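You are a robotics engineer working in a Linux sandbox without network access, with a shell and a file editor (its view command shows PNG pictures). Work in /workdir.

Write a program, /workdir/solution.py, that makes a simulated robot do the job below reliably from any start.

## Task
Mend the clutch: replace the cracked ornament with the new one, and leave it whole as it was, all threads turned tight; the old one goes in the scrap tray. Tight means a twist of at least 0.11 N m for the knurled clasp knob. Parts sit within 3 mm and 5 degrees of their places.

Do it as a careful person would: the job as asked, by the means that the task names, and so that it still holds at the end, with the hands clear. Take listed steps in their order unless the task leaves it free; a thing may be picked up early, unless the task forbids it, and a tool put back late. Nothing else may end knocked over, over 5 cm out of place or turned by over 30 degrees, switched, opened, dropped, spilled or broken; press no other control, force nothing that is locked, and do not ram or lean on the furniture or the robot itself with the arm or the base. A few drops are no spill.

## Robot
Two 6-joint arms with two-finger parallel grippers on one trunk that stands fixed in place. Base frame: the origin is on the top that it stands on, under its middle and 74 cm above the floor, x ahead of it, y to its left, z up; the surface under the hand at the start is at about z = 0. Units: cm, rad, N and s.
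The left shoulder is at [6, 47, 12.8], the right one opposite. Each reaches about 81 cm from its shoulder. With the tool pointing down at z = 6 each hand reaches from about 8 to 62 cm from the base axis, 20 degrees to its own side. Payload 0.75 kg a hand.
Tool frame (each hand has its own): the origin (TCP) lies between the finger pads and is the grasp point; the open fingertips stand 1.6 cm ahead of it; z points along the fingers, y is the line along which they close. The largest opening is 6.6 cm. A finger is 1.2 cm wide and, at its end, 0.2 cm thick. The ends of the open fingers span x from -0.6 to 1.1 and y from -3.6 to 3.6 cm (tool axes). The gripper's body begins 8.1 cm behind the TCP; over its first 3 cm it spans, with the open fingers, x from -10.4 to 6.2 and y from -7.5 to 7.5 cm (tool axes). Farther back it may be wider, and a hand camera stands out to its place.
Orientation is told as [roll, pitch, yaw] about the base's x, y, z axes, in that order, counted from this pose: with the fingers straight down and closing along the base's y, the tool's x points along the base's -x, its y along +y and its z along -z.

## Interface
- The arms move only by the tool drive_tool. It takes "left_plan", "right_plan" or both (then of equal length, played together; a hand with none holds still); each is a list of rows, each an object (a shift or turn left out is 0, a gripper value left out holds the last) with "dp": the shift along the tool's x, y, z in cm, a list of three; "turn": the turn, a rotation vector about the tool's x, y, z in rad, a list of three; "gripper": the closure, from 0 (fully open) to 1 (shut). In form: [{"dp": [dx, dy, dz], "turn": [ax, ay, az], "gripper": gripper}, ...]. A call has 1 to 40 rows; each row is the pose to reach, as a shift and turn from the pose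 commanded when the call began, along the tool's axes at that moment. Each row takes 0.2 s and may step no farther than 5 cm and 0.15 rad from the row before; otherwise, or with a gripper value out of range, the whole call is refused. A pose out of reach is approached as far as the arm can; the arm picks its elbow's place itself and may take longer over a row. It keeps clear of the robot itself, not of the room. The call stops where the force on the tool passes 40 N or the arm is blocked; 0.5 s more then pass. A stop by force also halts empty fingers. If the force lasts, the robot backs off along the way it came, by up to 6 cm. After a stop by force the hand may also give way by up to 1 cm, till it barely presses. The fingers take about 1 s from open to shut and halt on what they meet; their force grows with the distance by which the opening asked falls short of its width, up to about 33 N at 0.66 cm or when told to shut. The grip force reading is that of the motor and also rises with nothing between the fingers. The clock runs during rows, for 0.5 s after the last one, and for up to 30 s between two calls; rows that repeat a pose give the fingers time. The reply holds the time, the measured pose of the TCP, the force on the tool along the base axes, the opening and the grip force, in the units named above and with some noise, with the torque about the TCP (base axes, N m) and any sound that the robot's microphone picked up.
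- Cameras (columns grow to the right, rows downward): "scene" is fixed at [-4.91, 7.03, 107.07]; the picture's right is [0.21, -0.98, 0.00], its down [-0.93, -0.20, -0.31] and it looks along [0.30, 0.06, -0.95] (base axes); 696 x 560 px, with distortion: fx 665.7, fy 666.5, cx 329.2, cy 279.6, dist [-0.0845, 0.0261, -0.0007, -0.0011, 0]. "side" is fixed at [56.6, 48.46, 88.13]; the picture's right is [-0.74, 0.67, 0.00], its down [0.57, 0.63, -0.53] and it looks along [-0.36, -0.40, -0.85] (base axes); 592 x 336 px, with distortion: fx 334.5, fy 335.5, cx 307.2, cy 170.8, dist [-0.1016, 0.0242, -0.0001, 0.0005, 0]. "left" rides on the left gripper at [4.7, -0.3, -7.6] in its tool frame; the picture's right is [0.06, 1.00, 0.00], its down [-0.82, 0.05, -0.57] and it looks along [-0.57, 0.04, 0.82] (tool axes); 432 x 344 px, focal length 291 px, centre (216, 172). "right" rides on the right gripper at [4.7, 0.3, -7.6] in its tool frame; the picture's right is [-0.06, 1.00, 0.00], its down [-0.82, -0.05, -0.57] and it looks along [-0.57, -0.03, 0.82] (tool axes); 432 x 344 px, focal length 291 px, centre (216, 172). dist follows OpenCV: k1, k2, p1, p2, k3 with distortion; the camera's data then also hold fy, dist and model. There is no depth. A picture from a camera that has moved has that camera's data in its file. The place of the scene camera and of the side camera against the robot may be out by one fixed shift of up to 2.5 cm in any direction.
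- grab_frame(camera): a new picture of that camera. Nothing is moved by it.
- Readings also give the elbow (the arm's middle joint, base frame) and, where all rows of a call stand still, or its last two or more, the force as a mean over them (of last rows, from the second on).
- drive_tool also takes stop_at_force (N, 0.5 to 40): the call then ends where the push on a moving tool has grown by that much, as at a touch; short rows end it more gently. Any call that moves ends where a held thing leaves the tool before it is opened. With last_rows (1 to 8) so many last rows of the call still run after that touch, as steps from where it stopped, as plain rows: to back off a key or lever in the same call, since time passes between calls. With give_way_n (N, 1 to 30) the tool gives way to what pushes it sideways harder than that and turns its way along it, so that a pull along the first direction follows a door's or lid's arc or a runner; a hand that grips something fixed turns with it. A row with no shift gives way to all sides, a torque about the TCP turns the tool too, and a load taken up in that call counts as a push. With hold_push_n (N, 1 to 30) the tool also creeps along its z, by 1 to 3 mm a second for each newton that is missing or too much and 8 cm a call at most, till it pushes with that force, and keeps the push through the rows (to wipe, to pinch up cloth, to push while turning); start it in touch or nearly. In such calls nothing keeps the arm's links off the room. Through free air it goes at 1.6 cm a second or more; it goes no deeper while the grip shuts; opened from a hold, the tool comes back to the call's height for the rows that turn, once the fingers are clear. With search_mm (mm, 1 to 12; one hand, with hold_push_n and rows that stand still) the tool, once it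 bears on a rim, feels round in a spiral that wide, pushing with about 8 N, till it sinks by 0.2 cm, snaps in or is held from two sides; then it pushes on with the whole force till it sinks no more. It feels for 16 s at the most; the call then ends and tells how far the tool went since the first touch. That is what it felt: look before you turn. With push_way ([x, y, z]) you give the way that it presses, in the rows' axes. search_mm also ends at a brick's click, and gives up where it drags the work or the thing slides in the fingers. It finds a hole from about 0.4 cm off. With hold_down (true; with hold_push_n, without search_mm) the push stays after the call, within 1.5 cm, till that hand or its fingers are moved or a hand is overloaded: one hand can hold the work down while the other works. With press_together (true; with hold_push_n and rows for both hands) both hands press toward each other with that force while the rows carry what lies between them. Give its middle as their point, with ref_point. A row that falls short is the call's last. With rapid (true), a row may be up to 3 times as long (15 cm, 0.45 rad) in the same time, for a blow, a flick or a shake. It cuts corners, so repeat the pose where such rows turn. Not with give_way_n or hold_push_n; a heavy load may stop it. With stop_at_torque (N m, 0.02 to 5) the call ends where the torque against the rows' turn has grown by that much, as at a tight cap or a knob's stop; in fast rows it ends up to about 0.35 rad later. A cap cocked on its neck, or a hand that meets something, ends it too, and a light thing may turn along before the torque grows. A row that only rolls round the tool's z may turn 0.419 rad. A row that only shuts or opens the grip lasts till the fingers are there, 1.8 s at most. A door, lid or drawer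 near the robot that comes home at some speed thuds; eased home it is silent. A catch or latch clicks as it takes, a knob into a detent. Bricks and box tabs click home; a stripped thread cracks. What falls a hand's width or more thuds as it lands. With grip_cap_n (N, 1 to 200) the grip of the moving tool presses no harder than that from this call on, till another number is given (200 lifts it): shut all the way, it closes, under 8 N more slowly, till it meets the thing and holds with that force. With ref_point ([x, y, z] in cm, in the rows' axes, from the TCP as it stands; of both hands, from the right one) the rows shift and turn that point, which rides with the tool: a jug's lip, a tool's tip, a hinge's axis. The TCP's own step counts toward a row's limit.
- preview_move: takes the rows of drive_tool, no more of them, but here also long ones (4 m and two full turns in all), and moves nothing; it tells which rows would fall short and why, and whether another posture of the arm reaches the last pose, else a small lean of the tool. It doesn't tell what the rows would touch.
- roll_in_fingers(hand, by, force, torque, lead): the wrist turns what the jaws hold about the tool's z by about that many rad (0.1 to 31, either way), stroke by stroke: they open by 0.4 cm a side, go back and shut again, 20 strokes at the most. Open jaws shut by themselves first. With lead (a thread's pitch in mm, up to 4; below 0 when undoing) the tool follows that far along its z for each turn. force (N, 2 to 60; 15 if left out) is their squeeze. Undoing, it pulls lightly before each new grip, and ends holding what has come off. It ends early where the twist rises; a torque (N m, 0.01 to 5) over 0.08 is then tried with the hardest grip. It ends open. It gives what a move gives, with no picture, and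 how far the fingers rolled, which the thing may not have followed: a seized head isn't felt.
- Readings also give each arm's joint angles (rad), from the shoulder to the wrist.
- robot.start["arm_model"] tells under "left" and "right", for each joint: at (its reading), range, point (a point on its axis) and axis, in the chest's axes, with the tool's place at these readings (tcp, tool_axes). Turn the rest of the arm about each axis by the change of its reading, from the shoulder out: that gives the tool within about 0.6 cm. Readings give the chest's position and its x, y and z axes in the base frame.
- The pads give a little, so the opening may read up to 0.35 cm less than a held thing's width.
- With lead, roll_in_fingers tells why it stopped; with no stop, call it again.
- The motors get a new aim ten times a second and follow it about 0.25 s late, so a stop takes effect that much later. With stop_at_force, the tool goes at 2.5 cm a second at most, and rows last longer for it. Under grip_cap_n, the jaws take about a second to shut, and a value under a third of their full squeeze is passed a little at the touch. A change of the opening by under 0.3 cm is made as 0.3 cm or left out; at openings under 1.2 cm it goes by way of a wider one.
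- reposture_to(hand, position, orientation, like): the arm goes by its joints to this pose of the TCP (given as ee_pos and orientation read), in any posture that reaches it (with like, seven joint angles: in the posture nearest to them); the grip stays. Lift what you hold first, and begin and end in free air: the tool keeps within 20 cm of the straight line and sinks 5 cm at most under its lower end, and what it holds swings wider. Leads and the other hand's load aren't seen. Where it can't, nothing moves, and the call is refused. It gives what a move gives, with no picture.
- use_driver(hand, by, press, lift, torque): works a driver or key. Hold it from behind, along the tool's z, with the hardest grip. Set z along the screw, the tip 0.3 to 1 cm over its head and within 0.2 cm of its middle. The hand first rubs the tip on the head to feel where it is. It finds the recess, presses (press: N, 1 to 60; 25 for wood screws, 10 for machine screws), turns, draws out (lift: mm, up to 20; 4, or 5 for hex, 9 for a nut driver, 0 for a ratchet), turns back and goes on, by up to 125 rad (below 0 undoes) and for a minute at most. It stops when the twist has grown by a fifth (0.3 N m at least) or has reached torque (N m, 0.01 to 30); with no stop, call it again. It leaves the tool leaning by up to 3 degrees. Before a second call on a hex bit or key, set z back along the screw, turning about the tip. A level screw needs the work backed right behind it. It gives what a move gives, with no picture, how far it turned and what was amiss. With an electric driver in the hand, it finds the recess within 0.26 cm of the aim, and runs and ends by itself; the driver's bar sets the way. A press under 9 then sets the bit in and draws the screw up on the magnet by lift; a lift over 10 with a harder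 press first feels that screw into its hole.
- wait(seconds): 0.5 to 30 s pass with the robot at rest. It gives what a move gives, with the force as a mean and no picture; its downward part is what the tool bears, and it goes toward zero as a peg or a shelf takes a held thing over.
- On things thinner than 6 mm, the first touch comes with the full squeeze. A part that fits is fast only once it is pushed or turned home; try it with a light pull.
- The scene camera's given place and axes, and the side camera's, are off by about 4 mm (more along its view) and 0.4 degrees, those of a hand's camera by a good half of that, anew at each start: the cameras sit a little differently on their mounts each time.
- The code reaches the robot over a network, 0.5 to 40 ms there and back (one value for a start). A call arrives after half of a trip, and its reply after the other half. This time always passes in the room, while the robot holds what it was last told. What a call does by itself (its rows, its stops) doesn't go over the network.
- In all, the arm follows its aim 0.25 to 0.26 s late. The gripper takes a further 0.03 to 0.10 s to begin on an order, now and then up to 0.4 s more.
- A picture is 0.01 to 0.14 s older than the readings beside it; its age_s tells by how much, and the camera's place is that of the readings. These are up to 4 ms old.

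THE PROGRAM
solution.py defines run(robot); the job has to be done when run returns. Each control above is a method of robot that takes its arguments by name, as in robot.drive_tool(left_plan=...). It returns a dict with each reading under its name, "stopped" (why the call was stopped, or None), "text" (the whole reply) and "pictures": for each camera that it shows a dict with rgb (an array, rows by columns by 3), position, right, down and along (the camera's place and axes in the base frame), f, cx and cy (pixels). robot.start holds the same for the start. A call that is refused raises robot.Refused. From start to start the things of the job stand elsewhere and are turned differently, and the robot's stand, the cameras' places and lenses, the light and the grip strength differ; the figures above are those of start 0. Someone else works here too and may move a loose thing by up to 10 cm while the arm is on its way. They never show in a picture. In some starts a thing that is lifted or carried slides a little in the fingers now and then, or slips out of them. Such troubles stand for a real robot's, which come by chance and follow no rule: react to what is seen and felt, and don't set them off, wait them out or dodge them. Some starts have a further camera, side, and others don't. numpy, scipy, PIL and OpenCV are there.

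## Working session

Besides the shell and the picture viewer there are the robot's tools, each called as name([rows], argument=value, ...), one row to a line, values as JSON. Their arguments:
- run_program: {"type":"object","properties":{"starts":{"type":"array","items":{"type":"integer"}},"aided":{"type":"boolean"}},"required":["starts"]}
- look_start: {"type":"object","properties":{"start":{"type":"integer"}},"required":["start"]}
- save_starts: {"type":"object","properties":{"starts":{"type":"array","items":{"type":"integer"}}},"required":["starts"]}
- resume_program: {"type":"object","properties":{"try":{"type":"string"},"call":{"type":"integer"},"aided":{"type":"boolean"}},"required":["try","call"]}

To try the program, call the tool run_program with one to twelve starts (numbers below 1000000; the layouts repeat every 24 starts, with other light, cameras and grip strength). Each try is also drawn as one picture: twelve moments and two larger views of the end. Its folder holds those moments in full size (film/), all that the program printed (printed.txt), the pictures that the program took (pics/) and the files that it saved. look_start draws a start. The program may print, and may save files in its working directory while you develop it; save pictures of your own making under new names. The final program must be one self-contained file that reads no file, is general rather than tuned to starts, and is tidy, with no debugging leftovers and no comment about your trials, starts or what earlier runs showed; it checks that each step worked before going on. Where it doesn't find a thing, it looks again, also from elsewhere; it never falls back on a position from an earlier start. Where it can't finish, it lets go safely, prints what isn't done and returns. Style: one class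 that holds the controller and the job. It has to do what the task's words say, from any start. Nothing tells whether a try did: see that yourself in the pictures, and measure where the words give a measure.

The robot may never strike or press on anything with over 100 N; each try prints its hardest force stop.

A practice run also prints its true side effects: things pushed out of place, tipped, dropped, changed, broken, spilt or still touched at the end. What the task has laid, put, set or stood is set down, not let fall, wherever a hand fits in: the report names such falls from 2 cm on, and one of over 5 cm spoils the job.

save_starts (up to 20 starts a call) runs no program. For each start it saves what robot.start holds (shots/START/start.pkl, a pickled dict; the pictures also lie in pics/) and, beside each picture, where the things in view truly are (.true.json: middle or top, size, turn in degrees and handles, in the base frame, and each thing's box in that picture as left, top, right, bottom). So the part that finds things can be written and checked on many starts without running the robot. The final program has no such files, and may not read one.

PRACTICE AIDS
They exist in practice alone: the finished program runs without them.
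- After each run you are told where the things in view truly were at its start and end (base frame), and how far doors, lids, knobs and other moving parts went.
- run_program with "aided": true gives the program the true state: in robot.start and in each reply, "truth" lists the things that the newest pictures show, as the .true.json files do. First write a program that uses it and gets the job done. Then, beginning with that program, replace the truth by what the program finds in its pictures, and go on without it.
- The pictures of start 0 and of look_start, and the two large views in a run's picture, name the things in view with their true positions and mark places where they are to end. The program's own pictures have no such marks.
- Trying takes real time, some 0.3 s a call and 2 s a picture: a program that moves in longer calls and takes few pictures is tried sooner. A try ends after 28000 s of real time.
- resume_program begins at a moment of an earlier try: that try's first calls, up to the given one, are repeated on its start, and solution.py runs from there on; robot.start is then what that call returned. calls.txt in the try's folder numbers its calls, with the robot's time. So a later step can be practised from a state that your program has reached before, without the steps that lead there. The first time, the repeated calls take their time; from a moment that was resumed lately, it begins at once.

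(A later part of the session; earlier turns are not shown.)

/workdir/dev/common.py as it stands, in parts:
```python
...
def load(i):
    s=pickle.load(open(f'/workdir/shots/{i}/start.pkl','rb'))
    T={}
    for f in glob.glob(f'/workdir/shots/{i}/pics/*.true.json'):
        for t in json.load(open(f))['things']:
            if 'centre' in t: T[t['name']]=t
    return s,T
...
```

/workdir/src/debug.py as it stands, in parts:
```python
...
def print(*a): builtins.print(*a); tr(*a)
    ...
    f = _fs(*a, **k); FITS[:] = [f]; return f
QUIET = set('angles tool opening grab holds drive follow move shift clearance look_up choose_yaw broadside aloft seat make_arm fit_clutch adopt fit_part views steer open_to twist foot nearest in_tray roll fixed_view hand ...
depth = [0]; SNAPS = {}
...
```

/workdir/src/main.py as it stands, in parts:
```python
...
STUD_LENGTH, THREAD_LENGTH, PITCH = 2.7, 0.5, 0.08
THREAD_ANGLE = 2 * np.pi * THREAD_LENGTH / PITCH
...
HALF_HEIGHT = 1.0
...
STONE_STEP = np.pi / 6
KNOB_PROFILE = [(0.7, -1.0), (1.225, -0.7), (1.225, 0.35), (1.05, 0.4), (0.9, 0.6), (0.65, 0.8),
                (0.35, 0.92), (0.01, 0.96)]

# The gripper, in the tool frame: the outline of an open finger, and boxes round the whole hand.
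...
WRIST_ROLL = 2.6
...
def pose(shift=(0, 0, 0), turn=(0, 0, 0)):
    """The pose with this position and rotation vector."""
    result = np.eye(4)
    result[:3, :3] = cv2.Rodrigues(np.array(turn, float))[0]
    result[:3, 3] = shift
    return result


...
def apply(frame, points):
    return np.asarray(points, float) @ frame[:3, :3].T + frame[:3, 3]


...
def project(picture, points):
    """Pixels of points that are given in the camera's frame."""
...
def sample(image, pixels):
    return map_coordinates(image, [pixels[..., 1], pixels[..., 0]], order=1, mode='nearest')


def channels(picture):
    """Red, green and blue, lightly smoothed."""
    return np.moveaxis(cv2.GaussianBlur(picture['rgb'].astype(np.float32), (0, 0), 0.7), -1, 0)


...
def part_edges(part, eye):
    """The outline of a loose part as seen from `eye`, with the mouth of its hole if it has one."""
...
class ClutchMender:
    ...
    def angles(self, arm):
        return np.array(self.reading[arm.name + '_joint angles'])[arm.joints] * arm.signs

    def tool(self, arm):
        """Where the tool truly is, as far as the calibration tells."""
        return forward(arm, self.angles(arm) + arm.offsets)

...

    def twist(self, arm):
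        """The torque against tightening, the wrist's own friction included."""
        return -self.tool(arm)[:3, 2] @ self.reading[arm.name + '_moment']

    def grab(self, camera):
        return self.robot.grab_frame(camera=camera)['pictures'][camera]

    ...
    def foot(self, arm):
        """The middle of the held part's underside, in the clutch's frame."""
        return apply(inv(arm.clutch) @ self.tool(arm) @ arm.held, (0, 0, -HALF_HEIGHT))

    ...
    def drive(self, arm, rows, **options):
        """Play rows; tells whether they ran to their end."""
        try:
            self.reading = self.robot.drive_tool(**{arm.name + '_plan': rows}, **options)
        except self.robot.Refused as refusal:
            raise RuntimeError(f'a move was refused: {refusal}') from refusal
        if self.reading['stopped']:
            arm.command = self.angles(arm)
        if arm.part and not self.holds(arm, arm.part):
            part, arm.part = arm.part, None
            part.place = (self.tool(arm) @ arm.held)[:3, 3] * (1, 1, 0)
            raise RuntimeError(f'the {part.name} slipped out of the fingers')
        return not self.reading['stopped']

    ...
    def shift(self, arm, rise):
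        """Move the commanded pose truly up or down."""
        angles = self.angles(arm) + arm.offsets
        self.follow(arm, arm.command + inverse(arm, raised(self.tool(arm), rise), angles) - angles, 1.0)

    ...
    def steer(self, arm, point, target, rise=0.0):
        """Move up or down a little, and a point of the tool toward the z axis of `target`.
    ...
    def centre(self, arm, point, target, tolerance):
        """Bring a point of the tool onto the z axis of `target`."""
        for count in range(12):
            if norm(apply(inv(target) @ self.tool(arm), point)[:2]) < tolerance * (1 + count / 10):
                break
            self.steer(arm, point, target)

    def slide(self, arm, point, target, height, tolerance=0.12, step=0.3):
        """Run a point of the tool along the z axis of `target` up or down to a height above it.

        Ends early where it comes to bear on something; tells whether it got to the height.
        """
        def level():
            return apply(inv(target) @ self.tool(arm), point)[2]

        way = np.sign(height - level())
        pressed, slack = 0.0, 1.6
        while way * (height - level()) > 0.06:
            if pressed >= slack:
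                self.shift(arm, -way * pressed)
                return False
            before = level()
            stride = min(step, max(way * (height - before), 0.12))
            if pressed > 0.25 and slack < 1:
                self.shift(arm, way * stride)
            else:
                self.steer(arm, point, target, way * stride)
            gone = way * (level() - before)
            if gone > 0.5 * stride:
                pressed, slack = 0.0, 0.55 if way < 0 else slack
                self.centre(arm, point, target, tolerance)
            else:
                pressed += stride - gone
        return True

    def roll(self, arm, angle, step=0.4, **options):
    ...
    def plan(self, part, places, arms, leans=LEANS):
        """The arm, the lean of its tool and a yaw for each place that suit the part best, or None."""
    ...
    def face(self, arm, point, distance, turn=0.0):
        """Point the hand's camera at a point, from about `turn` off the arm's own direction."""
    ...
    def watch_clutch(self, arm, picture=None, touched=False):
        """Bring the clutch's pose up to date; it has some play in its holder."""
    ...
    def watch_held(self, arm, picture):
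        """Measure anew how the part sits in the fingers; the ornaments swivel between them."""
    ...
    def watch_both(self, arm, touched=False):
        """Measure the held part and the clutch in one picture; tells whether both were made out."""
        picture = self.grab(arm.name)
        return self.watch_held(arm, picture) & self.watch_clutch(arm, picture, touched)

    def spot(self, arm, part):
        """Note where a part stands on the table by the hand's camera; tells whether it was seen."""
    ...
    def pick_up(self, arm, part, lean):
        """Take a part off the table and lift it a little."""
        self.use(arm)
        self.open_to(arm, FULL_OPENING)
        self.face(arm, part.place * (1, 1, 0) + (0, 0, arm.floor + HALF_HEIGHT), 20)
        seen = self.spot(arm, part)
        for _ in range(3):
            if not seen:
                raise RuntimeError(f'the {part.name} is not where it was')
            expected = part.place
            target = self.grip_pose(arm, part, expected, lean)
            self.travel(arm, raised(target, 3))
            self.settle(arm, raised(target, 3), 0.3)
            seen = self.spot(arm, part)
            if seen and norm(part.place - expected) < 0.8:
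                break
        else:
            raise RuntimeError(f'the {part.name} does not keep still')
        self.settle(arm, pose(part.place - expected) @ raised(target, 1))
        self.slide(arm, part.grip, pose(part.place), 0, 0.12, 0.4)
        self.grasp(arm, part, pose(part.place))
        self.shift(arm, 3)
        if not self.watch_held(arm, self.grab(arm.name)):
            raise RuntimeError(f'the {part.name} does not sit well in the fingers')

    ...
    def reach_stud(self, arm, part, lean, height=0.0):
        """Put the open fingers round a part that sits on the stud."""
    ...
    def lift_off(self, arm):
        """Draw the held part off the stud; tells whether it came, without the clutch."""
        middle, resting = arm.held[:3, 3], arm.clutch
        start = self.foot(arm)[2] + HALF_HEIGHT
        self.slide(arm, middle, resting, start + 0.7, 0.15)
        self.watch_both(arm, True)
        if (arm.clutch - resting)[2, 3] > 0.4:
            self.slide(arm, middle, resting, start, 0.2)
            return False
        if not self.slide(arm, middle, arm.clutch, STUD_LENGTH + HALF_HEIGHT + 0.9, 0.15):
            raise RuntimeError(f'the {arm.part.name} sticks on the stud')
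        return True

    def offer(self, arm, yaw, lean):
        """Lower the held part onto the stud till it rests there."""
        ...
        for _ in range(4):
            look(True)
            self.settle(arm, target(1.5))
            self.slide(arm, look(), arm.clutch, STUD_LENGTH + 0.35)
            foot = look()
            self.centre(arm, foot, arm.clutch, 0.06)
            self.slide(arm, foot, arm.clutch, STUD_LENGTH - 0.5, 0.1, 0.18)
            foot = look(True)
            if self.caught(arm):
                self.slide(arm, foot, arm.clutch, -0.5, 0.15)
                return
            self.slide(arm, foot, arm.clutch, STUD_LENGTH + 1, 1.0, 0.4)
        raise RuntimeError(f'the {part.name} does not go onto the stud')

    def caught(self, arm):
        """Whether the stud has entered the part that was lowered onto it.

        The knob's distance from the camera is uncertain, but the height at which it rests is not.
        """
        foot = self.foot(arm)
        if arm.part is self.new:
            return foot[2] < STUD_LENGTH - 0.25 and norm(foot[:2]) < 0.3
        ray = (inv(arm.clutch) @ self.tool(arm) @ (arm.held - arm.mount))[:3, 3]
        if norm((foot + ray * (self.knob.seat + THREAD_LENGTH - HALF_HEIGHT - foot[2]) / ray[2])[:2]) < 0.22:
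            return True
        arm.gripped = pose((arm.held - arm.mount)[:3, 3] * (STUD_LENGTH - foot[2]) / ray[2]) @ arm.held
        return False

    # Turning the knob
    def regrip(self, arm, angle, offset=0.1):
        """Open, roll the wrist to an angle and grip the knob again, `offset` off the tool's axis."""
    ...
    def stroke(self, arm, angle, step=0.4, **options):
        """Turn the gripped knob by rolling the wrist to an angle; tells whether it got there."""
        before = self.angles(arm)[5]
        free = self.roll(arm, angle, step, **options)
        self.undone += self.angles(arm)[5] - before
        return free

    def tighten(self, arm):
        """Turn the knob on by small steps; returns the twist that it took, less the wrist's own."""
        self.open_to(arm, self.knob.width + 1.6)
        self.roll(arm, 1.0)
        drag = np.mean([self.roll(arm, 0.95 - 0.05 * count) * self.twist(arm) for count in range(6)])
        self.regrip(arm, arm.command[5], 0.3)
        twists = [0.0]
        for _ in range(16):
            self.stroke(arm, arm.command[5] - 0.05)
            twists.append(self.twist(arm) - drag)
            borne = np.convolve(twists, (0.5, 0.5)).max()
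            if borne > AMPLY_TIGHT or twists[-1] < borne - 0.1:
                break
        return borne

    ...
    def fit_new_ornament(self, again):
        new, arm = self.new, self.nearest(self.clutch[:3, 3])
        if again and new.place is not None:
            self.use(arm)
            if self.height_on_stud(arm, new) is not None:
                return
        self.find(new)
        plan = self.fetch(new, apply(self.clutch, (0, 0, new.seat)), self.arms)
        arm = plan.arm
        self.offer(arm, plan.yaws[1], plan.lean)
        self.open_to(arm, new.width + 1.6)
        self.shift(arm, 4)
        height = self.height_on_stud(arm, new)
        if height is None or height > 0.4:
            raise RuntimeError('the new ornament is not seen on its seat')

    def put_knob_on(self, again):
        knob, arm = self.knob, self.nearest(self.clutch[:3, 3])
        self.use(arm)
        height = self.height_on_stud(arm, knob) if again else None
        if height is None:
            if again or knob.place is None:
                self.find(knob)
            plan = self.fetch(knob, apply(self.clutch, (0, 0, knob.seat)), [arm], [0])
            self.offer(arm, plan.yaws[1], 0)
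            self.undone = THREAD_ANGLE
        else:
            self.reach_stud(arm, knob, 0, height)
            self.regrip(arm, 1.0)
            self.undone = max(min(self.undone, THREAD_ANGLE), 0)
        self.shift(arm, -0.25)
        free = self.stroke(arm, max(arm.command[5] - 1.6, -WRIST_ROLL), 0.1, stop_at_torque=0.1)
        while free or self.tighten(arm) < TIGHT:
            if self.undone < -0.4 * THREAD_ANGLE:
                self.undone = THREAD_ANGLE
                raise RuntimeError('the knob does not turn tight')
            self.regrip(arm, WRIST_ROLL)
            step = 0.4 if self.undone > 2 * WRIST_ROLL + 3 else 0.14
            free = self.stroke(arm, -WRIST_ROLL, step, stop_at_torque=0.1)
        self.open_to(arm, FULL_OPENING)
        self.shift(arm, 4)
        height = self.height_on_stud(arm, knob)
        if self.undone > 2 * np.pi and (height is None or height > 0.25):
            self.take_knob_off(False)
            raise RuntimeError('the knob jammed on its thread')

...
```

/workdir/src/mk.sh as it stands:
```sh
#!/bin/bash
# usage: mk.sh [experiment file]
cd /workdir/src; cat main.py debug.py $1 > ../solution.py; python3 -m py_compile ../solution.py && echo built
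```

View /tmp/m.png

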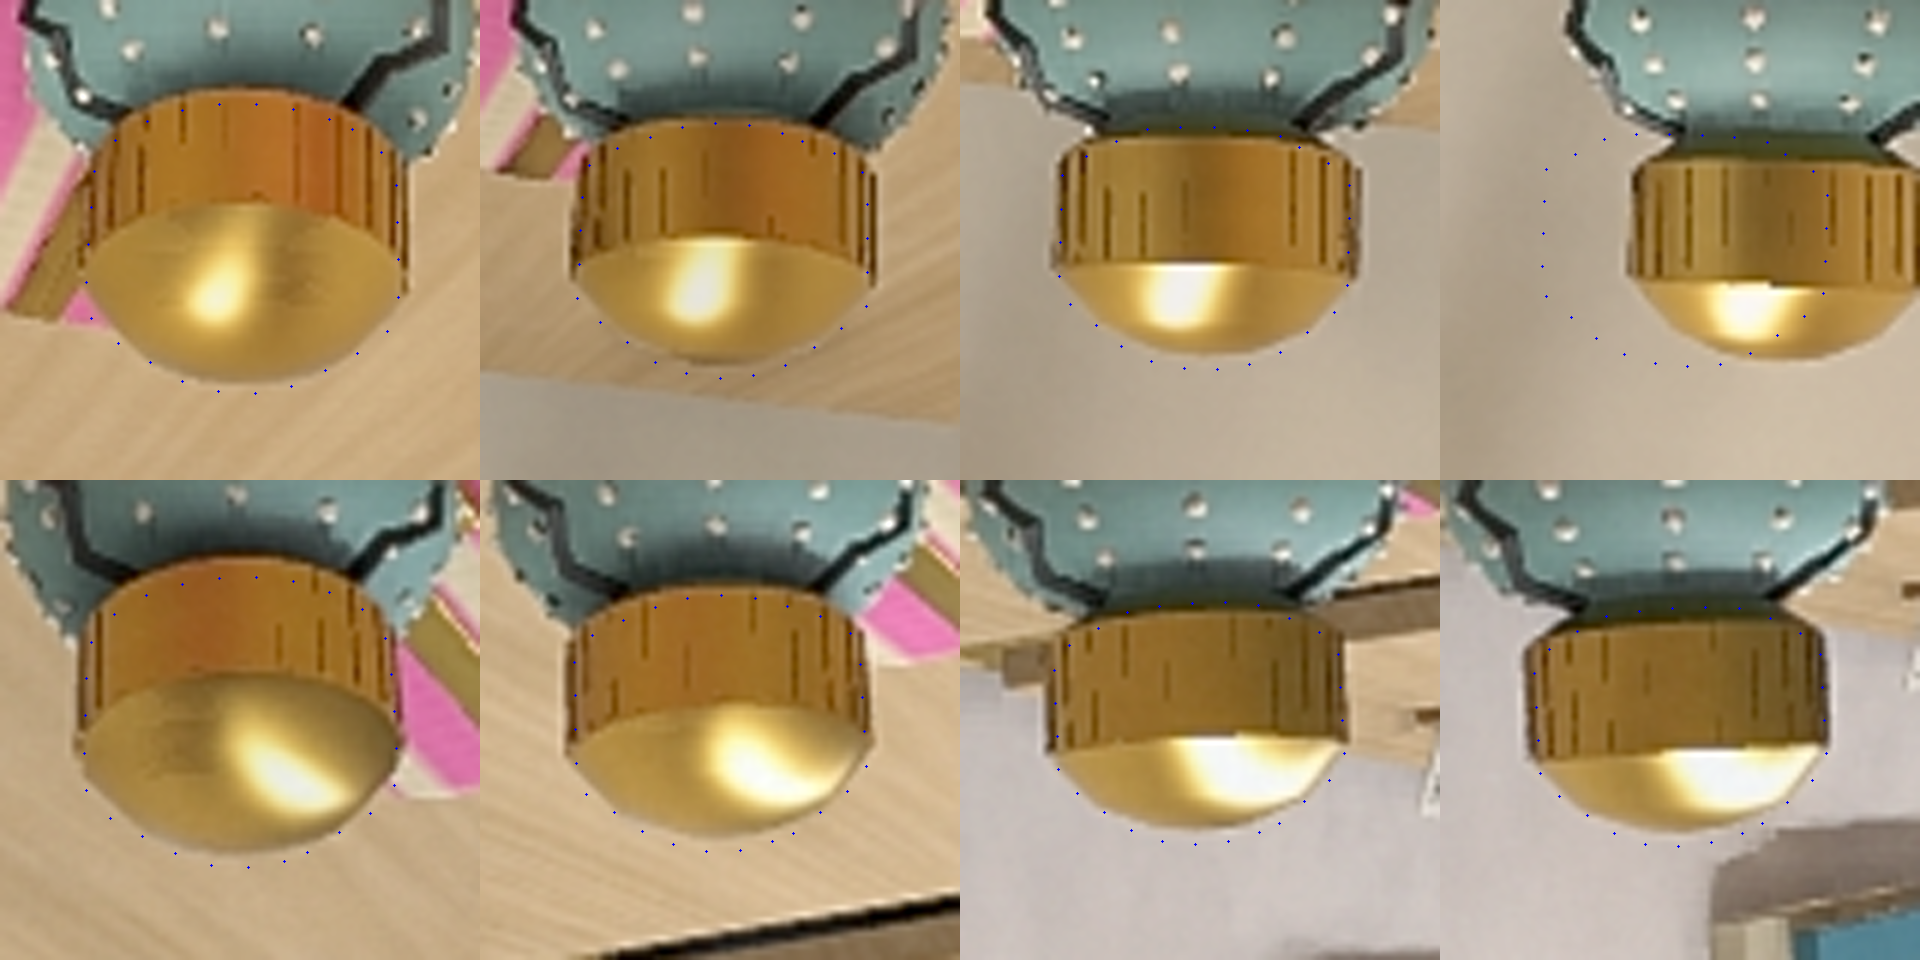

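```bash
cd /workdir/dev && cat > k5.py <<'E'
from lg import *
from scipy.optimize import least_squares
from scipy.spatial import ConvexHull
D=pickle.load(open('K.pkl','rb'))+[d for d in pickle.load(open('K2.pkl','rb')) if not(d[0]=='018_start0' and d[1]==25)]
def profile(x):
    R,zb,zt,top,r0,k=x
    t=np.linspace(0,1,9)[1:]
    r=(R-0.03)*(1-t)
    return [(r0,zb-0.2),(R,zb),(R,zt)]+list(zip(np.maximum(r,.01),top-(top-zt)*(r/(R-.03))**k))
def meas(x,w):
    out=[]
    for run,n,p,fr,arm,h,op in D:
        r,g,b=channels(p); im=40*(r-b)/(r+b+30)
        eye=inv(fr)[:3,3]; P,A,I=part_edges(SimpleNamespace(profile=profile(x),hole=0),eye).transpose(1,0,2)
        u,ah,ins=(project(p,apply(fr,P+1e-3*w_)) for w_ in (0,A,I))
        nn=(ah-u)[:,::-1]*(1,-1); nn*=(np.sign(((ins-u)*nn).sum(1))/norm(nn,axis=1))[:,None]
        o=np.arange(-w,w+.01,.1); pr=sample(im,u[:,None]+o[:,None]*nn[:,None]); sl=pr[:,10:]-pr[:,:-10]
        k=sl.argmax(1); ok=(sl.max(1)>1.5)&(k>0)&(k<sl.shape[1]-1)
        if op<3: ok&=abs(apply(arm.mount@fr,P)[:,1])<op/2-0.25
        out.append((u+o[k+5][:,None]*nn)[ok])
    return out
ang=np.linspace(0,2*np.pi,120,endpoint=False)
def one(x,d,u,sh=(0,0)):
    P=np.concatenate([np.c_[r*np.cos(ang),r*np.sin(ang),z+0*ang] for r,z in profile(x)]); v=project(d[2],apply(d[3],P))+sh
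    E=ConvexHull(v).equations; return (u@E[:,:2].T+E[:,2]).max(1)
def shifts(x,U,S): return [least_squares(lambda s:np.r_[one(x,d,u,s),s*0.3],s0,loss='cauchy',f_scale=.5).x for d,u,s0 in zip(D,U,S)]
x=np.array([1.25,-0.85,0.15,0.85,0.85,2.2]); S=np.zeros((len(D),2))
for it in range(4):
    U=meas(x,4); S=np.array(shifts(x,U,S)); x0=x.copy()
    s=least_squares(lambda x:np.r_[np.concatenate([one(x,d,u,s) for d,u,s in zip(D,U,S)]),(x-x0)*3],x,loss='cauchy',f_scale=0.5,diff_step=1e-3); x=s.x; print(x,np.median(abs(s.fun)))
for d,s,u in zip(D,S,U):
    eye=inv(d[3])[:3,3]; print(d[0],d[1],d[5],round(norm(eye),1),round(np.degrees(np.arctan2(norm(eye[:2]),eye[2]))),len(u),(s*norm(eye)/291).round(3),np.median(abs(one(x,d,u,s))).round(2))
print(np.round(profile(x),3).tolist())
E
python3 k5.py
```

```text
[ 1.264 -0.814  0.124  0.74   0.962  3.394] 0.37256347477116947
[ 1.266 -0.808  0.118  0.738  0.986  3.561] 0.36398127497724
[ 1.267 -0.809  0.116  0.736  0.982  3.647] 0.3661007359186286
[ 1.267 -0.811  0.114  0.736  0.968  3.701] 0.36799088563053317
016 13 3.0 15.9 36 80 [0.045 0.025] 0.23
016 17 3.0 12.4 20 80 [-0.013  0.006] 0.35
016 21 3.0 10.5 25 80 [-0.008  0.003] 0.35
016 314 3.5 9.7 28 38 [-0.04  -0.018] 0.31
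017_start1 13 3.0 16.3 36 68 [ 0.029 -0.021] 0.64
017_start1 17 3.0 12.5 21 68 [-0.015 -0.01 ] 0.75
017_start1 20 3.0 10.3 25 70 [-0.011 -0.018] 0.57
017_start1 280 3.5 9.7 32 23 [ 0.012 -0.054] 0.29
017_start2 13 3.0 16.7 36 80 [-0.018 -0.019] 0.31
017_start2 17 3.0 12.4 23 80 [-0.029 -0.005] 0.33
017_start2 20 3.0 10.5 26 80 [-0.021 -0.002] 0.37
017_start2 44 3.0 13.1 21 79 [-0.066  0.007] 0.37
017_start2 54 3.0 10.5 29 80 [-0.051 -0.028] 0.38
017_start2 74 3.0 12.6 22 79 [-0.059 -0.041] 0.45
017_start2 84 3.0 10.7 28 80 [-0.059 -0.034] 0.36
017_start2 122 3.0 9.3 26 80 [-0.014 -0.017] 0.52
017_start2 139 3.0 10.7 23 80 [-0.015 -0.019] 0.39
017_start3 13 3.0 15.9 37 77 [ 0.01  -0.016] 0.32
017_start3 17 3.0 11.6 21 79 [ 0.014 -0.02 ] 0.38
017_start3 27 3.0 10.2 26 80 [ 0.017 -0.027] 0.4
017_start3 576 3.5 8.8 29 37 [ 0.009 -0.056] 0.21
017_start4 13 3.0 16.1 36 76 [-0.02  -0.019] 0.3
017_start4 18 3.0 13.0 22 80 [ 0.005 -0.001] 0.3
017_start4 25 3.0 11.2 26 80 [-0.001 -0.002] 0.29
017_start4 297 3.5 10.2 29 37 [ 0.008 -0.022] 0.3
017_start5 13 3.0 16.0 36 76 [ 0.009 -0.035] 0.37
017_start5 17 3.0 12.6 21 80 [ 0.005 -0.008] 0.38
017_start5 20 3.0 10.7 25 80 [ 0.002 -0.003] 0.31
017_start5 449 3.5 9.4 28 37 [-0.005 -0.013] 0.28
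017_start6 13 3.0 15.9 36 75 [ 0.015 -0.036] 0.42
017_start6 18 3.0 12.8 22 80 [-0.012  0.006] 0.36
017_start6 27 3.0 10.9 26 80 [-0.002  0.002] 0.33
011 12 3.0 15.8 34 80 [-0.009 -0.017] 0.25
011 14 3.0 15.9 36 80 [0.051 0.033] 0.3
011 18 3.0 12.6 22 79 [-0.077 -0.04 ] 0.29
011 21 3.0 10.5 26 78 [-0.081 -0.022] 0.42
018_start0 15 3.0 12.6 37 76 [ 0.026 -0.027] 0.25
018_start0 17 3.0 13.7 49 77 [ 0.035 -0.038] 0.29
018_start0 19 3.0 13.9 60 77 [ 0.024 -0.028] 0.31
018_start0 21 3.0 14.9 73 80 [ 0.022 -0.013] 0.5
018_start0 23 3.0 14.9 84 80 [0.026 0.038] 0.37
018_start0 27 3.0 14.9 68 80 [-0.013 -0.045] 0.31
018_start0 29 3.0 12.9 45 80 [-0.013 -0.028] 0.39
018_start0 31 3.0 12.7 43 76 [-0.009 -0.041] 0.37
018_start2 15 3.0 12.4 38 79 [-0.019 -0.024] 0.42
018_start2 17 3.0 13.7 49 79 [-0.041 -0.092] 0.7
018_start2 19 3.0 13.8 60 80 [-0.015 -0.067] 0.6
018_start2 21 3.0 14.9 71 76 [-0.004 -0.033] 0.38
018_start2 23 3.0 15.1 83 73 [-0.005  0.035] 0.37
018_start2 25 3.0 15.0 88 72 [-0.018  0.064] 0.32
018_start2 27 3.0 15.3 66 71 [-0.034 -0.066] 0.38
018_start2 29 3.0 13.5 43 80 [ 0.018 -0.026] 0.44
018_start2 31 3.0 12.6 42 80 [ 0.015 -0.004] 0.31
[[0.968, -1.011], [1.267, -0.811], [1.267, 0.114], [1.082, 0.357], [0.927, 0.521], [0.773, 0.627], [0.618, 0.688], [0.464, 0.719], [0.309, 0.732], [0.155, 0.736], [0.01, 0.736]]
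```

```bash
cd /workdir/dev && cat f1.py; python3 f1.py 2>&1 | head -70 | cut -c1-250
```

```text
from lg import *
import re
for run in sys.argv[1:]:
    L=[x for x in rlog(run) if x[0]!='state']; d=glob.glob(f'/workdir/runs/{run}*')[0]
    for l in open(d+('/trace.txt' if glob.glob(d+'/trace.txt') else '/printed.txt')):
        m=re.match(r'\s*\[(\d+)-(\d+) t\d+\] slide\((\w+),.*\) -> (\w+)',l)
        if m and int(m[2])-int(m[1])>2:
            n=m[3]; R=[L[i][2] for i in range(int(m[1])-1,int(m[2])+1) if n+'_ee_pos' in L[i][2]]
            z=np.array([r[n+'_ee_pos'][2] for r in R]); f=[round(r[n+'_contact_force'][2]) for r in R]
            print(run,m[1],m[4],'z %.1f'%z[0],'r %.0f'%norm(np.array(R[0][n+'_ee_pos'][:2])-np.array(L[0][2]['arm_model'][n]['point'][0][:2])),' '.join(f'{round(10*a)}:{b}' for a,b in zip(np.diff(z),f[1:])))
```

```bash
cd /workdir/dev && python3 f1.py 016 017_start1 017_start3 017_start4 017_start5 2>&1 | cut -c5-200
```

```text
22 True z 16.9 r 40 -3:3 -4:3 -2:3 -2:2
33 True z 15.7 r 40 1:-2 1:-2 2:-3 2:-3
58 True z 16.0 r 40 0:-2 1:-3 1:-2 2:-2
79 True z 16.7 r 40 0:-4 3:-3 0:-3 2:-3 1:-2
94 False z 5.7 r 37 -3:2 -4:2 -3:2 -4:2 -5:2 -4:1 -5:2 -4:3 -3:3 -1:11 0:21 0:4
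120 True z 15.3 r 40 -1:2 -2:1 -2:2 -1:2 -2:2 -2:2 -3:2
129 True z 13.9 r 40 0:-1 1:-3 1:-4 3:-3 0:-4 2:-2
136 True z 14.7 r 40 2:-4 3:-3 3:-4 2:-4 3:-4 4:-4 3:-4 3:-3 2:-3 3:-3 1:-2
158 False z 5.4 r 32 -5:2 -4:2 -3:2 -5:2 -4:2 -4:2 -3:2 -3:8 0:18 0:25 0:10
196 True z 3.2 r 63 -2:0 -3:1 0:0 0:1 -2:1
212 True z 17.8 r 40 0:1 -3:3 0:0 0:1 0:1 -2:2 -2:2 -2:1
222 True z 16.7 r 40 -2:3 -1:2 -2:2 -3:2
228 False z 15.7 r 40 -3:2 -3:2 -2:2 -3:2 -3:2 -2:2 -1:9 0:15 0:17 0:3
297 True z 18.3 r 40 -1:1 -4:0 -2:1 -2:0 -1:1 0:1 -2:2
306 False z 17.0 r 40 -2:2 -2:4 0:5 0:7 0:8 0:10 0:-2
315 False z 16.6 r 40 0:9 0:13 0:15 0:17 0:22 1:-2
start1 21 True z 17.3 r 43 -3:3 -5:2 0:2 0:2 0:1 -1:3
start1 73 True z 17.1 r 43 1:-4 2:-2 0:-3 3:-3
start1 85 False z 6.0 r 35 -3:2 -4:3 -4:2 -4:2 -4:3 -4:2 -5:3 -4:3 -2:8 0:17 -2:20 0:4
start1 107 True z 15.2 r 43 -3:3 -3:3 -2:3
start1 112 True z 14.3 r 43 0:0 2:-3 0:-3 0:-1 0:-2 2:-3 4:-3
start1 120 True z 15.2 r 43 2:-3 2:-4 2:-4 2:-4 2:-5 3:-4 2:-4 2:-6 3:-4 3:-3 2:-4 2:-5
start1 138 False z 5.8 r 27 -4:2 -4:2 -4:3 -4:3 -4:2 -4:3 -4:3 -4:3 -1:15 -1:24 0:5
start1 179 True z 3.3 r 39 -3:2 -4:3 -4:1 0:2
start1 194 True z 18.6 r 53 -3:2 -1:3 -2:2 -3:3 0:-1 0:1 -3:3 -4:3
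start1 214 True z 17.2 r 53 0:2 -2:2 -1:3 -4:2
start1 219 False z 16.3 r 53 -5:2 -2:3 -5:1 -4:2 -2:2 -3:2 0:4 0:5 1:-3
start1 261 True z 18.1 r 43 -2:2 -3:2 -2:2
start1 270 False z 17.2 r 43 -1:2 -1:3 0:2 0:7 0:7 0:7 0:9 0:11 0:13 0:0
start1 281 False z 16.9 r 43 0:11 0:15 0:15 0:18 0:19 1:3
start3 28 True z 17.1 r 48 -2:2 -3:3 -2:2 -3:2 -1:3
start3 36 True z 15.7 r 48 0:-3 3:-2 1:-1 0:-3 0:-2
start3 90 True z 16.6 r 48 0:-1 1:-5 4:-3 2:-4
start3 104 False z 5.3 r 43 -5:2 -4:1 -3:2 -4:2 -4:1 -4:2 -5:1 -4:1 -2:8 0:15 0:5
start3 127 True z 15.5 r 48 0:0 -4:1 0:1 -1:1 -3:1 -2:2 0:2 -2:3 -4:1
start3 138 True z 13.9 r 48 0:0 0:-4 4:-3 0:-3 2:-3 2:-4
start3 145 True z 15.1 r 48 3:-4 1:-2 1:-4 2:-3 3:-3 3:-3 3:-4 4:-4 2:-4 3:-4
start3 162 False z 5.3 r 25 -4:2 -4:3 -4:2 -5:2 -4:3 -4:2 -4:2 -1:14 -1:22 0:2
start3 194 True z 3.1 r 57 -3:0 -2:0 0:0 -3:0 0:1 0:1 -1:2 -2:1 0:-1 0:0
start3 214 True z 18.2 r 48 -4:1 -2:1 -4:2
start3 219 True z 17.0 r 48 -1:2 0:2 -1:0 -1:1 -2:2
start3 226 False z 16.0 r 48 -2:2 -5:1 -1:2 -2:2 -5:2 -1:2 -2:2 -1:4 0:9 0:10 1:-4
start3 272 True z 18.6 r 48 -1:1 -4:2 -2:0 -1:2 -2:2 -2:2 -2:2
start3 281 False z 17.0 r 48 0:4 0:4 0:6 0:-1
start3 287 False z 17.0 r 48 0:2 0:1 0:8 0:8 0:12 2:-3
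start3 298 True z 17.3 r 48 0:2 -2:3 -4:3 -1:3
start3 337 False z 5.5 r 44 -5:2 -3:2 -4:2 -4:3 -5:2 -4:2 -4:2 -3:6 0:12 0:14 0:5
start3 365 True z 3.3 r 43 -1:0 -2:1 -1:1 -2:3 -4:2
start3 381 True z 18.2 r 48 -4:2 -3:2 -2:2
start3 391 False z 17.3 r 48 0:5 0:10 0:12 0:13 0:8 0:7 0:14 0:15 0:15 -1:17 0:6
start3 403 True z 17.2 r 48 -2:-3 2:-4 5:-4 0:-3 0:-4
start3 420 True z 18.0 r 48 -3:3 -2:2 -2:4
start3 425 False z 17.2 r 48 0:8 0:8 0:10 0:12 0:8 0:9 0:15 0:16 0:17 0:-3
start3 442 True z 18.2 r 48 -3:2 0:0 -2:2 -2:1 -1:1 -2:2 0:1 0:0
start3 452 False z 17.2 r 48 0:9 0:11 0:8 0:14 0:11 0:15 0:13 0:15 -1:-2
start3 463 True z 17.3 r 48 4:-3 0:-4 2:-4
start3 473 True z 18.0 r 48 -2:2 -3:2 -2:6
start3 478 False z 17.2 r 48 0:9 0:10 0:11 0:12 0:14 0:15 0:12 0:15 0:-1
start3 498 False z 5.2 r 43 -2:2 -5:2 -4:2 -4:2 -5:3 -4:3 -3:2 -2:9 0:12 0:5
start3 540 True z 3.0 r 41 -3:3 -4:3 -1:2 -3:1 0:1
start3 562 True z 18.1 r 48 -1:2 -1:2 -3:2 -5:1 -2:2
start3 570 False z 16.8 r 48 -1:2 -3:3 0:5 0:5 0:9 0:-4
start3 577 False z 16.4 r 48 0:6 0:11 0:12 0:14 0:17 0:-5
start4 26 True z 17.1 r 46 0:2 -4:2 -1:1 -4:2 0:2 -1:2
start4 88 True z 16.2 r 46 0:-4 2:-3 2:-3 1:-3 4:-3
start4 104 False z 5.1 r 40 -4:2 -5:2 -3:1 -3:2 -4:3 -4:2 -4:2 -4:2 -3:7 0:15 0:18 0:5
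start4 130 True z 14.9 r 46 -3:1 0:2 -2:2 -4:2
start4 136 True z 14.0 r 46 0:-1 1:-3 4:-3 0:-1 2:-3 1:-2
start4 143 True z 15.2 r 46 1:-3 2:-3 3:-2 4:-4 1:-3 3:-4 3:-4 4:-4 3:-3
start4 159 False z 5.3 r 35 -5:3 -3:4 -4:3 -4:3 -4:2 -4:2 -3:6 0:14 0:21 0:4
start4 197 True z 2.9 r 64 -8:0 0:1 -3:1 0:0
start4 214 True z 18.2 r 46 -1:2 -2:1 -1:0 -2:2 -2:3 -1:3 -2:3
start4 223 True z 16.8 r 46 -2:2 -2:2 -2:3
start4 228 False z 16.0 r 45 -3:2 -4:3 -3:1 -2:4 -4:3 -3:3 -1:5 0:9 0:13 0:2
start4 261 True z 2.7 r 40 0:0 -1:2 -3:2 -4:3
start4 279 True z 18.1 r 46 -4:2 -1:2 -2:2 0:1 0:0 0:-1 -1:1 -3:2 -1:2
start4 290 False z 16.8 r 46 -2:2 -1:6 0:8 0:9 -1:10 0:-1
start4 298 False z 16.4 r 46 0:10 0:14 0:16 0:16 0:19 0:-2
start5 21 True z 17.4 r 45 -3:3 -5:2 0:3 -1:1 -1:3 0:3 -1:2
start5 82 True z 17.0 r 45 0:-1 2:-4 0:-2 4:-3
start5 87 True z 17.9 r 45 0:-2 1:-4 0:-4 1:-4 1:-4 0:-4
start5 99 False z 6.0 r 42 -4:2 -4:3 -4:2 -4:2 -4:2 -5:3 -3:2 -4:2 -3:7 0:14 -1:15 0:4
start5 124 True z 15.7 r 46 -2:1 0:0 0:2 -4:2 -4:2 -1:2
start5 132 True z 14.5 r 45 0:-3 2:-3 3:-4 2:-4 1:-1
start5 138 True z 15.4 r 45 3:-6 2:-6 2:-4 4:-4 2:-6 3:-4 2:-5 4:-5 2:-5 3:-4
start5 155 RAISED z 5.6 r 23 -3:4 -4:2 -4:3 -4:3 -4:2 -4:2 -4:3 -2:12 0:24 -2:24 -2:29 0:5
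start5 175 False z 6.0 r 46 -1:-1 0:1 -2:2 -3:2 -3:3 -4:3 -4:3 -4:4 -4:3 -4:4 -4:2 -4:3 -5:4 0:13 0:16 0:6
start5 226 True z 3.5 r 45 0:0 0:2 -2:2 -1:2 -4:2 -1:1 0:2 -1:2 -2:3
start5 241 False z 5.8 r 45 1:-2 0:-1 0:1 -2:2 -3:2 -4:2 -4:3 -5:2 -4:2 -4:3 -4:2 -4:3 -3:4 0:10 0:15 0:5
start5 295 False z 5.8 r 23 -4:3 -4:2 -4:2 -4:3 -4:3 -4:3 -3:4 -3:13 0:21 -3:22 -2:23 -1:32 0:12
start5 351 True z 18.3 r 45 -1:2 -3:2 -2:2 -4:2 0:2
start5 358 True z 17.1 r 45 -3:3 -2:2 -1:3 -2:3
start5 364 False z 16.1 r 45 -3:2 -3:2 -3:3 -3:3 -5:3 -2:5 -1:10 0:12 0:15 0:2
start5 412 True z 3.3 r 33 -4:2 -4:2 -3:2 -1:1
start5 430 True z 18.6 r 46 -2:3 -1:0 -3:1 -3:2 -2:2 -2:1 -1:2
start5 439 False z 17.2 r 45 -2:2 -1:2 -2:3 -1:4 0:4 0:7 0:8 0:8 0:-3
start5 450 False z 16.6 r 45 0:5 0:10 0:12 0:14 0:16 1:-4
```

```bash
cd /workdir && cp src/main.py src/main_v3.py && python3 - <<'E'
s=open('src/main.py').read()
def rep(a,b):
    global s
    assert s.count(a)==1,(s.count(a),a)
    s=s.replace(a,b)
rep("""KNOB_PROFILE = [(0.7, -1.0), (1.225, -0.7), (1.225, 0.35), (1.05, 0.4), (0.9, 0.6), (0.65, 0.8),
                (0.35, 0.92), (0.01, 0.96)]
""","""KNOB_PROFILE = [(0.85, -1.03), (1.26, -0.85), (1.26, 0.09), (1.05, 0.38), (0.8, 0.6), (0.45, 0.77), (0.01, 0.83)]
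""")
rep("""    def twist(self, arm):
""","""    def load(self, arm):
        \"\"\"The upward push on the tool, the arm's own friction included.\"\"\"
        return self.reading[arm.name + '_contact_force'][2]

    def twist(self, arm):
""")
rep("""        if self.reading['stopped']:
            arm.command = self.angles(arm)
""","""        if self.reading['stopped']:
            arm.command = self.angles(arm)
        elif any('out of reach' in key for key in self.reading):
            arm.command = self.angles(arm)
            raise RuntimeError(f'the {arm.name} arm fell short')
""")
rep("""        Ends early where it comes to bear on something; tells whether it got to the height.
        \"\"\"
        def level():
            return apply(inv(target) @ self.tool(arm), point)[2]

        way = np.sign(height - level())
        pressed, slack = 0.0, 1.6
        while way * (height - level()) > 0.06:
            if pressed >= slack:
                self.shift(arm, -way * pressed)
                return False
            before = level()
            stride = min(step, max(way * (height - before), 0.12))
            if pressed > 0.25 and slack < 1:
                self.shift(arm, way * stride)
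            else:
                self.steer(arm, point, target, way * stride)
            gone = way * (level() - before)
            if gone > 0.5 * stride:
                pressed, slack = 0.0, 0.55 if way < 0 else slack
                self.centre(arm, point, target, tolerance)
            else:
                pressed += stride - gone
        return True
""","""        Ends early, pressing lightly, where it meets something; tells whether it got to the height.
        \"\"\"
        def level():
            return apply(inv(target) @ self.tool(arm), point)[2]

        way = np.sign(height - level())
        pressed, firm = 0.0, 11.0
        while way * (height - level()) > 0.06:
            before = level()
            stride = min(step, max(way * (height - before), 0.12))
            if way < 0 and self.load(arm) > firm - 3:
                self.shift(arm, -stride)
            else:
                self.steer(arm, point, target, way * stride)
            gone = way * (level() - before)
            pressed += stride - gone
            if pressed > 1.6 or way < 0 and self.load(arm) > firm:
                self.shift(arm, -way * min(pressed, 2 * step) / 2)
                return False
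            if gone > 0.5 * stride:
                pressed, firm = 0.0, np.clip(self.load(arm) + 5, 7.5, firm)
                self.centre(arm, point, target, tolerance)
        return True
""")
rep("""        self.shift(arm, 3)
        if not self.watch_held(arm, self.grab(arm.name)):
""","""        self.shift(arm, 3)
        if part is not self.old and not self.watch_held(arm, self.grab(arm.name)):
""")
rep("""        self.face(arm, part.place * (1, 1, 0) + (0, 0, arm.floor + HALF_HEIGHT), 20)
        seen = self.spot(arm, part)
        for _ in range(3):
            if not seen:
                raise RuntimeError(f'the {part.name} is not where it was')
            expected = part.place
""","""        seen = False
        for _ in range(4):
            if not seen:
                self.face(arm, part.place * (1, 1, 0) + (0, 0, arm.floor + HALF_HEIGHT), 22)
                if not self.spot(arm, part):
                    raise RuntimeError(f'the {part.name} is not where it was')
            expected = part.place
""")
rep("""        self.slide(arm, middle, resting, start + 0.7, 0.15)
        self.watch_both(arm, True)
        if (arm.clutch - resting)[2, 3] > 0.4:
            self.slide(arm, middle, resting, start, 0.2)
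            return False
        if not self.slide(arm, middle, arm.clutch, STUD_LENGTH + HALF_HEIGHT + 0.9, 0.15):
            raise RuntimeError(f'the {arm.part.name} sticks on the stud')
        return True
""","""        for rise in (0.6, STUD_LENGTH + HALF_HEIGHT + 0.9 - start):
            risen = self.slide(arm, middle, resting, start + rise, 0.15)
            self.watch_both(arm, True)
            if not risen or (arm.clutch - resting)[2, 3] > 0.5 * rise:
                self.slide(arm, middle, resting, start - 0.1, 0.2)
                self.watch_clutch(arm, touched=True)
                return False
        return True
""")
rep("""            if self.caught(arm):
                self.slide(arm, foot, arm.clutch, -0.5, 0.15)
                return
""","""            if self.caught(arm):
                return
""")
rep("""        if norm((foot + ray * (self.knob.seat + THREAD_LENGTH - HALF_HEIGHT - foot[2]) / ray[2])[:2]) < 0.22:
            return True
        arm.gripped = pose((arm.held - arm.mount)[:3, 3] * (STUD_LENGTH - foot[2]) / ray[2]) @ arm.held
        return False
""","""        astray = norm((foot + ray * (self.knob.seat + THREAD_LENGTH - HALF_HEIGHT - foot[2]) / ray[2])[:2])
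        if 0.18 < astray < 0.4:
            arm.gripped = pose((arm.held - arm.mount)[:3, 3] * (STUD_LENGTH - foot[2]) / ray[2]) @ arm.held
        return astray <= 0.18
""")
rep("""        self.offer(arm, plan.yaws[1], plan.lean)
        self.open_to""","""        self.offer(arm, plan.yaws[1], plan.lean)
        self.slide(arm, apply(arm.held, (0, 0, -HALF_HEIGHT)), arm.clutch, -0.5, 0.15)
        self.open_to""")
rep("""    def tighten(self, arm):
""","""    def start_thread(self, arm, yaw):
        \"\"\"Set the held knob on the stud and turn it in, till a light pull shows that it has taken.\"\"\"
        for _ in range(3):
            self.offer(arm, yaw, 0)
            self.stroke(arm, WRIST_ROLL, 0.2)
            self.undone = THREAD_ANGLE
            self.shift(arm, -0.15)
            self.stroke(arm, -WRIST_ROLL, 0.2, stop_at_torque=0.1)
            if not self.lift_off(arm):
                return
        raise RuntimeError('the thread does not take the knob')

    def tighten(self, arm):
""")
rep("""            self.offer(arm, plan.yaws[1], 0)
            self.undone = THREAD_ANGLE
        else:
            self.reach_stud(arm, knob, 0, height)
            self.regrip(arm, 1.0)
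            self.undone = max(min(self.undone, THREAD_ANGLE), 0)
        self.shift(arm, -0.25)
        free = self.stroke(arm, max(arm.command[5] - 1.6, -WRIST_ROLL), 0.1, stop_at_torque=0.1)
        while""","""            self.start_thread(arm, plan.yaws[1])
        else:
            self.undone = np.clip(self.undone, 0, THREAD_ANGLE)
            self.reach_stud(arm, knob, 0, height)
        free = True
        while""")
open('src/main.py','w').write(s)
d=open('src/debug.py').read()
d=d.replace("open_to twist foot","open_to twist load foot")
open('src/debug.py','w').write(d)
E
src/mk.sh
```

```text
built
```

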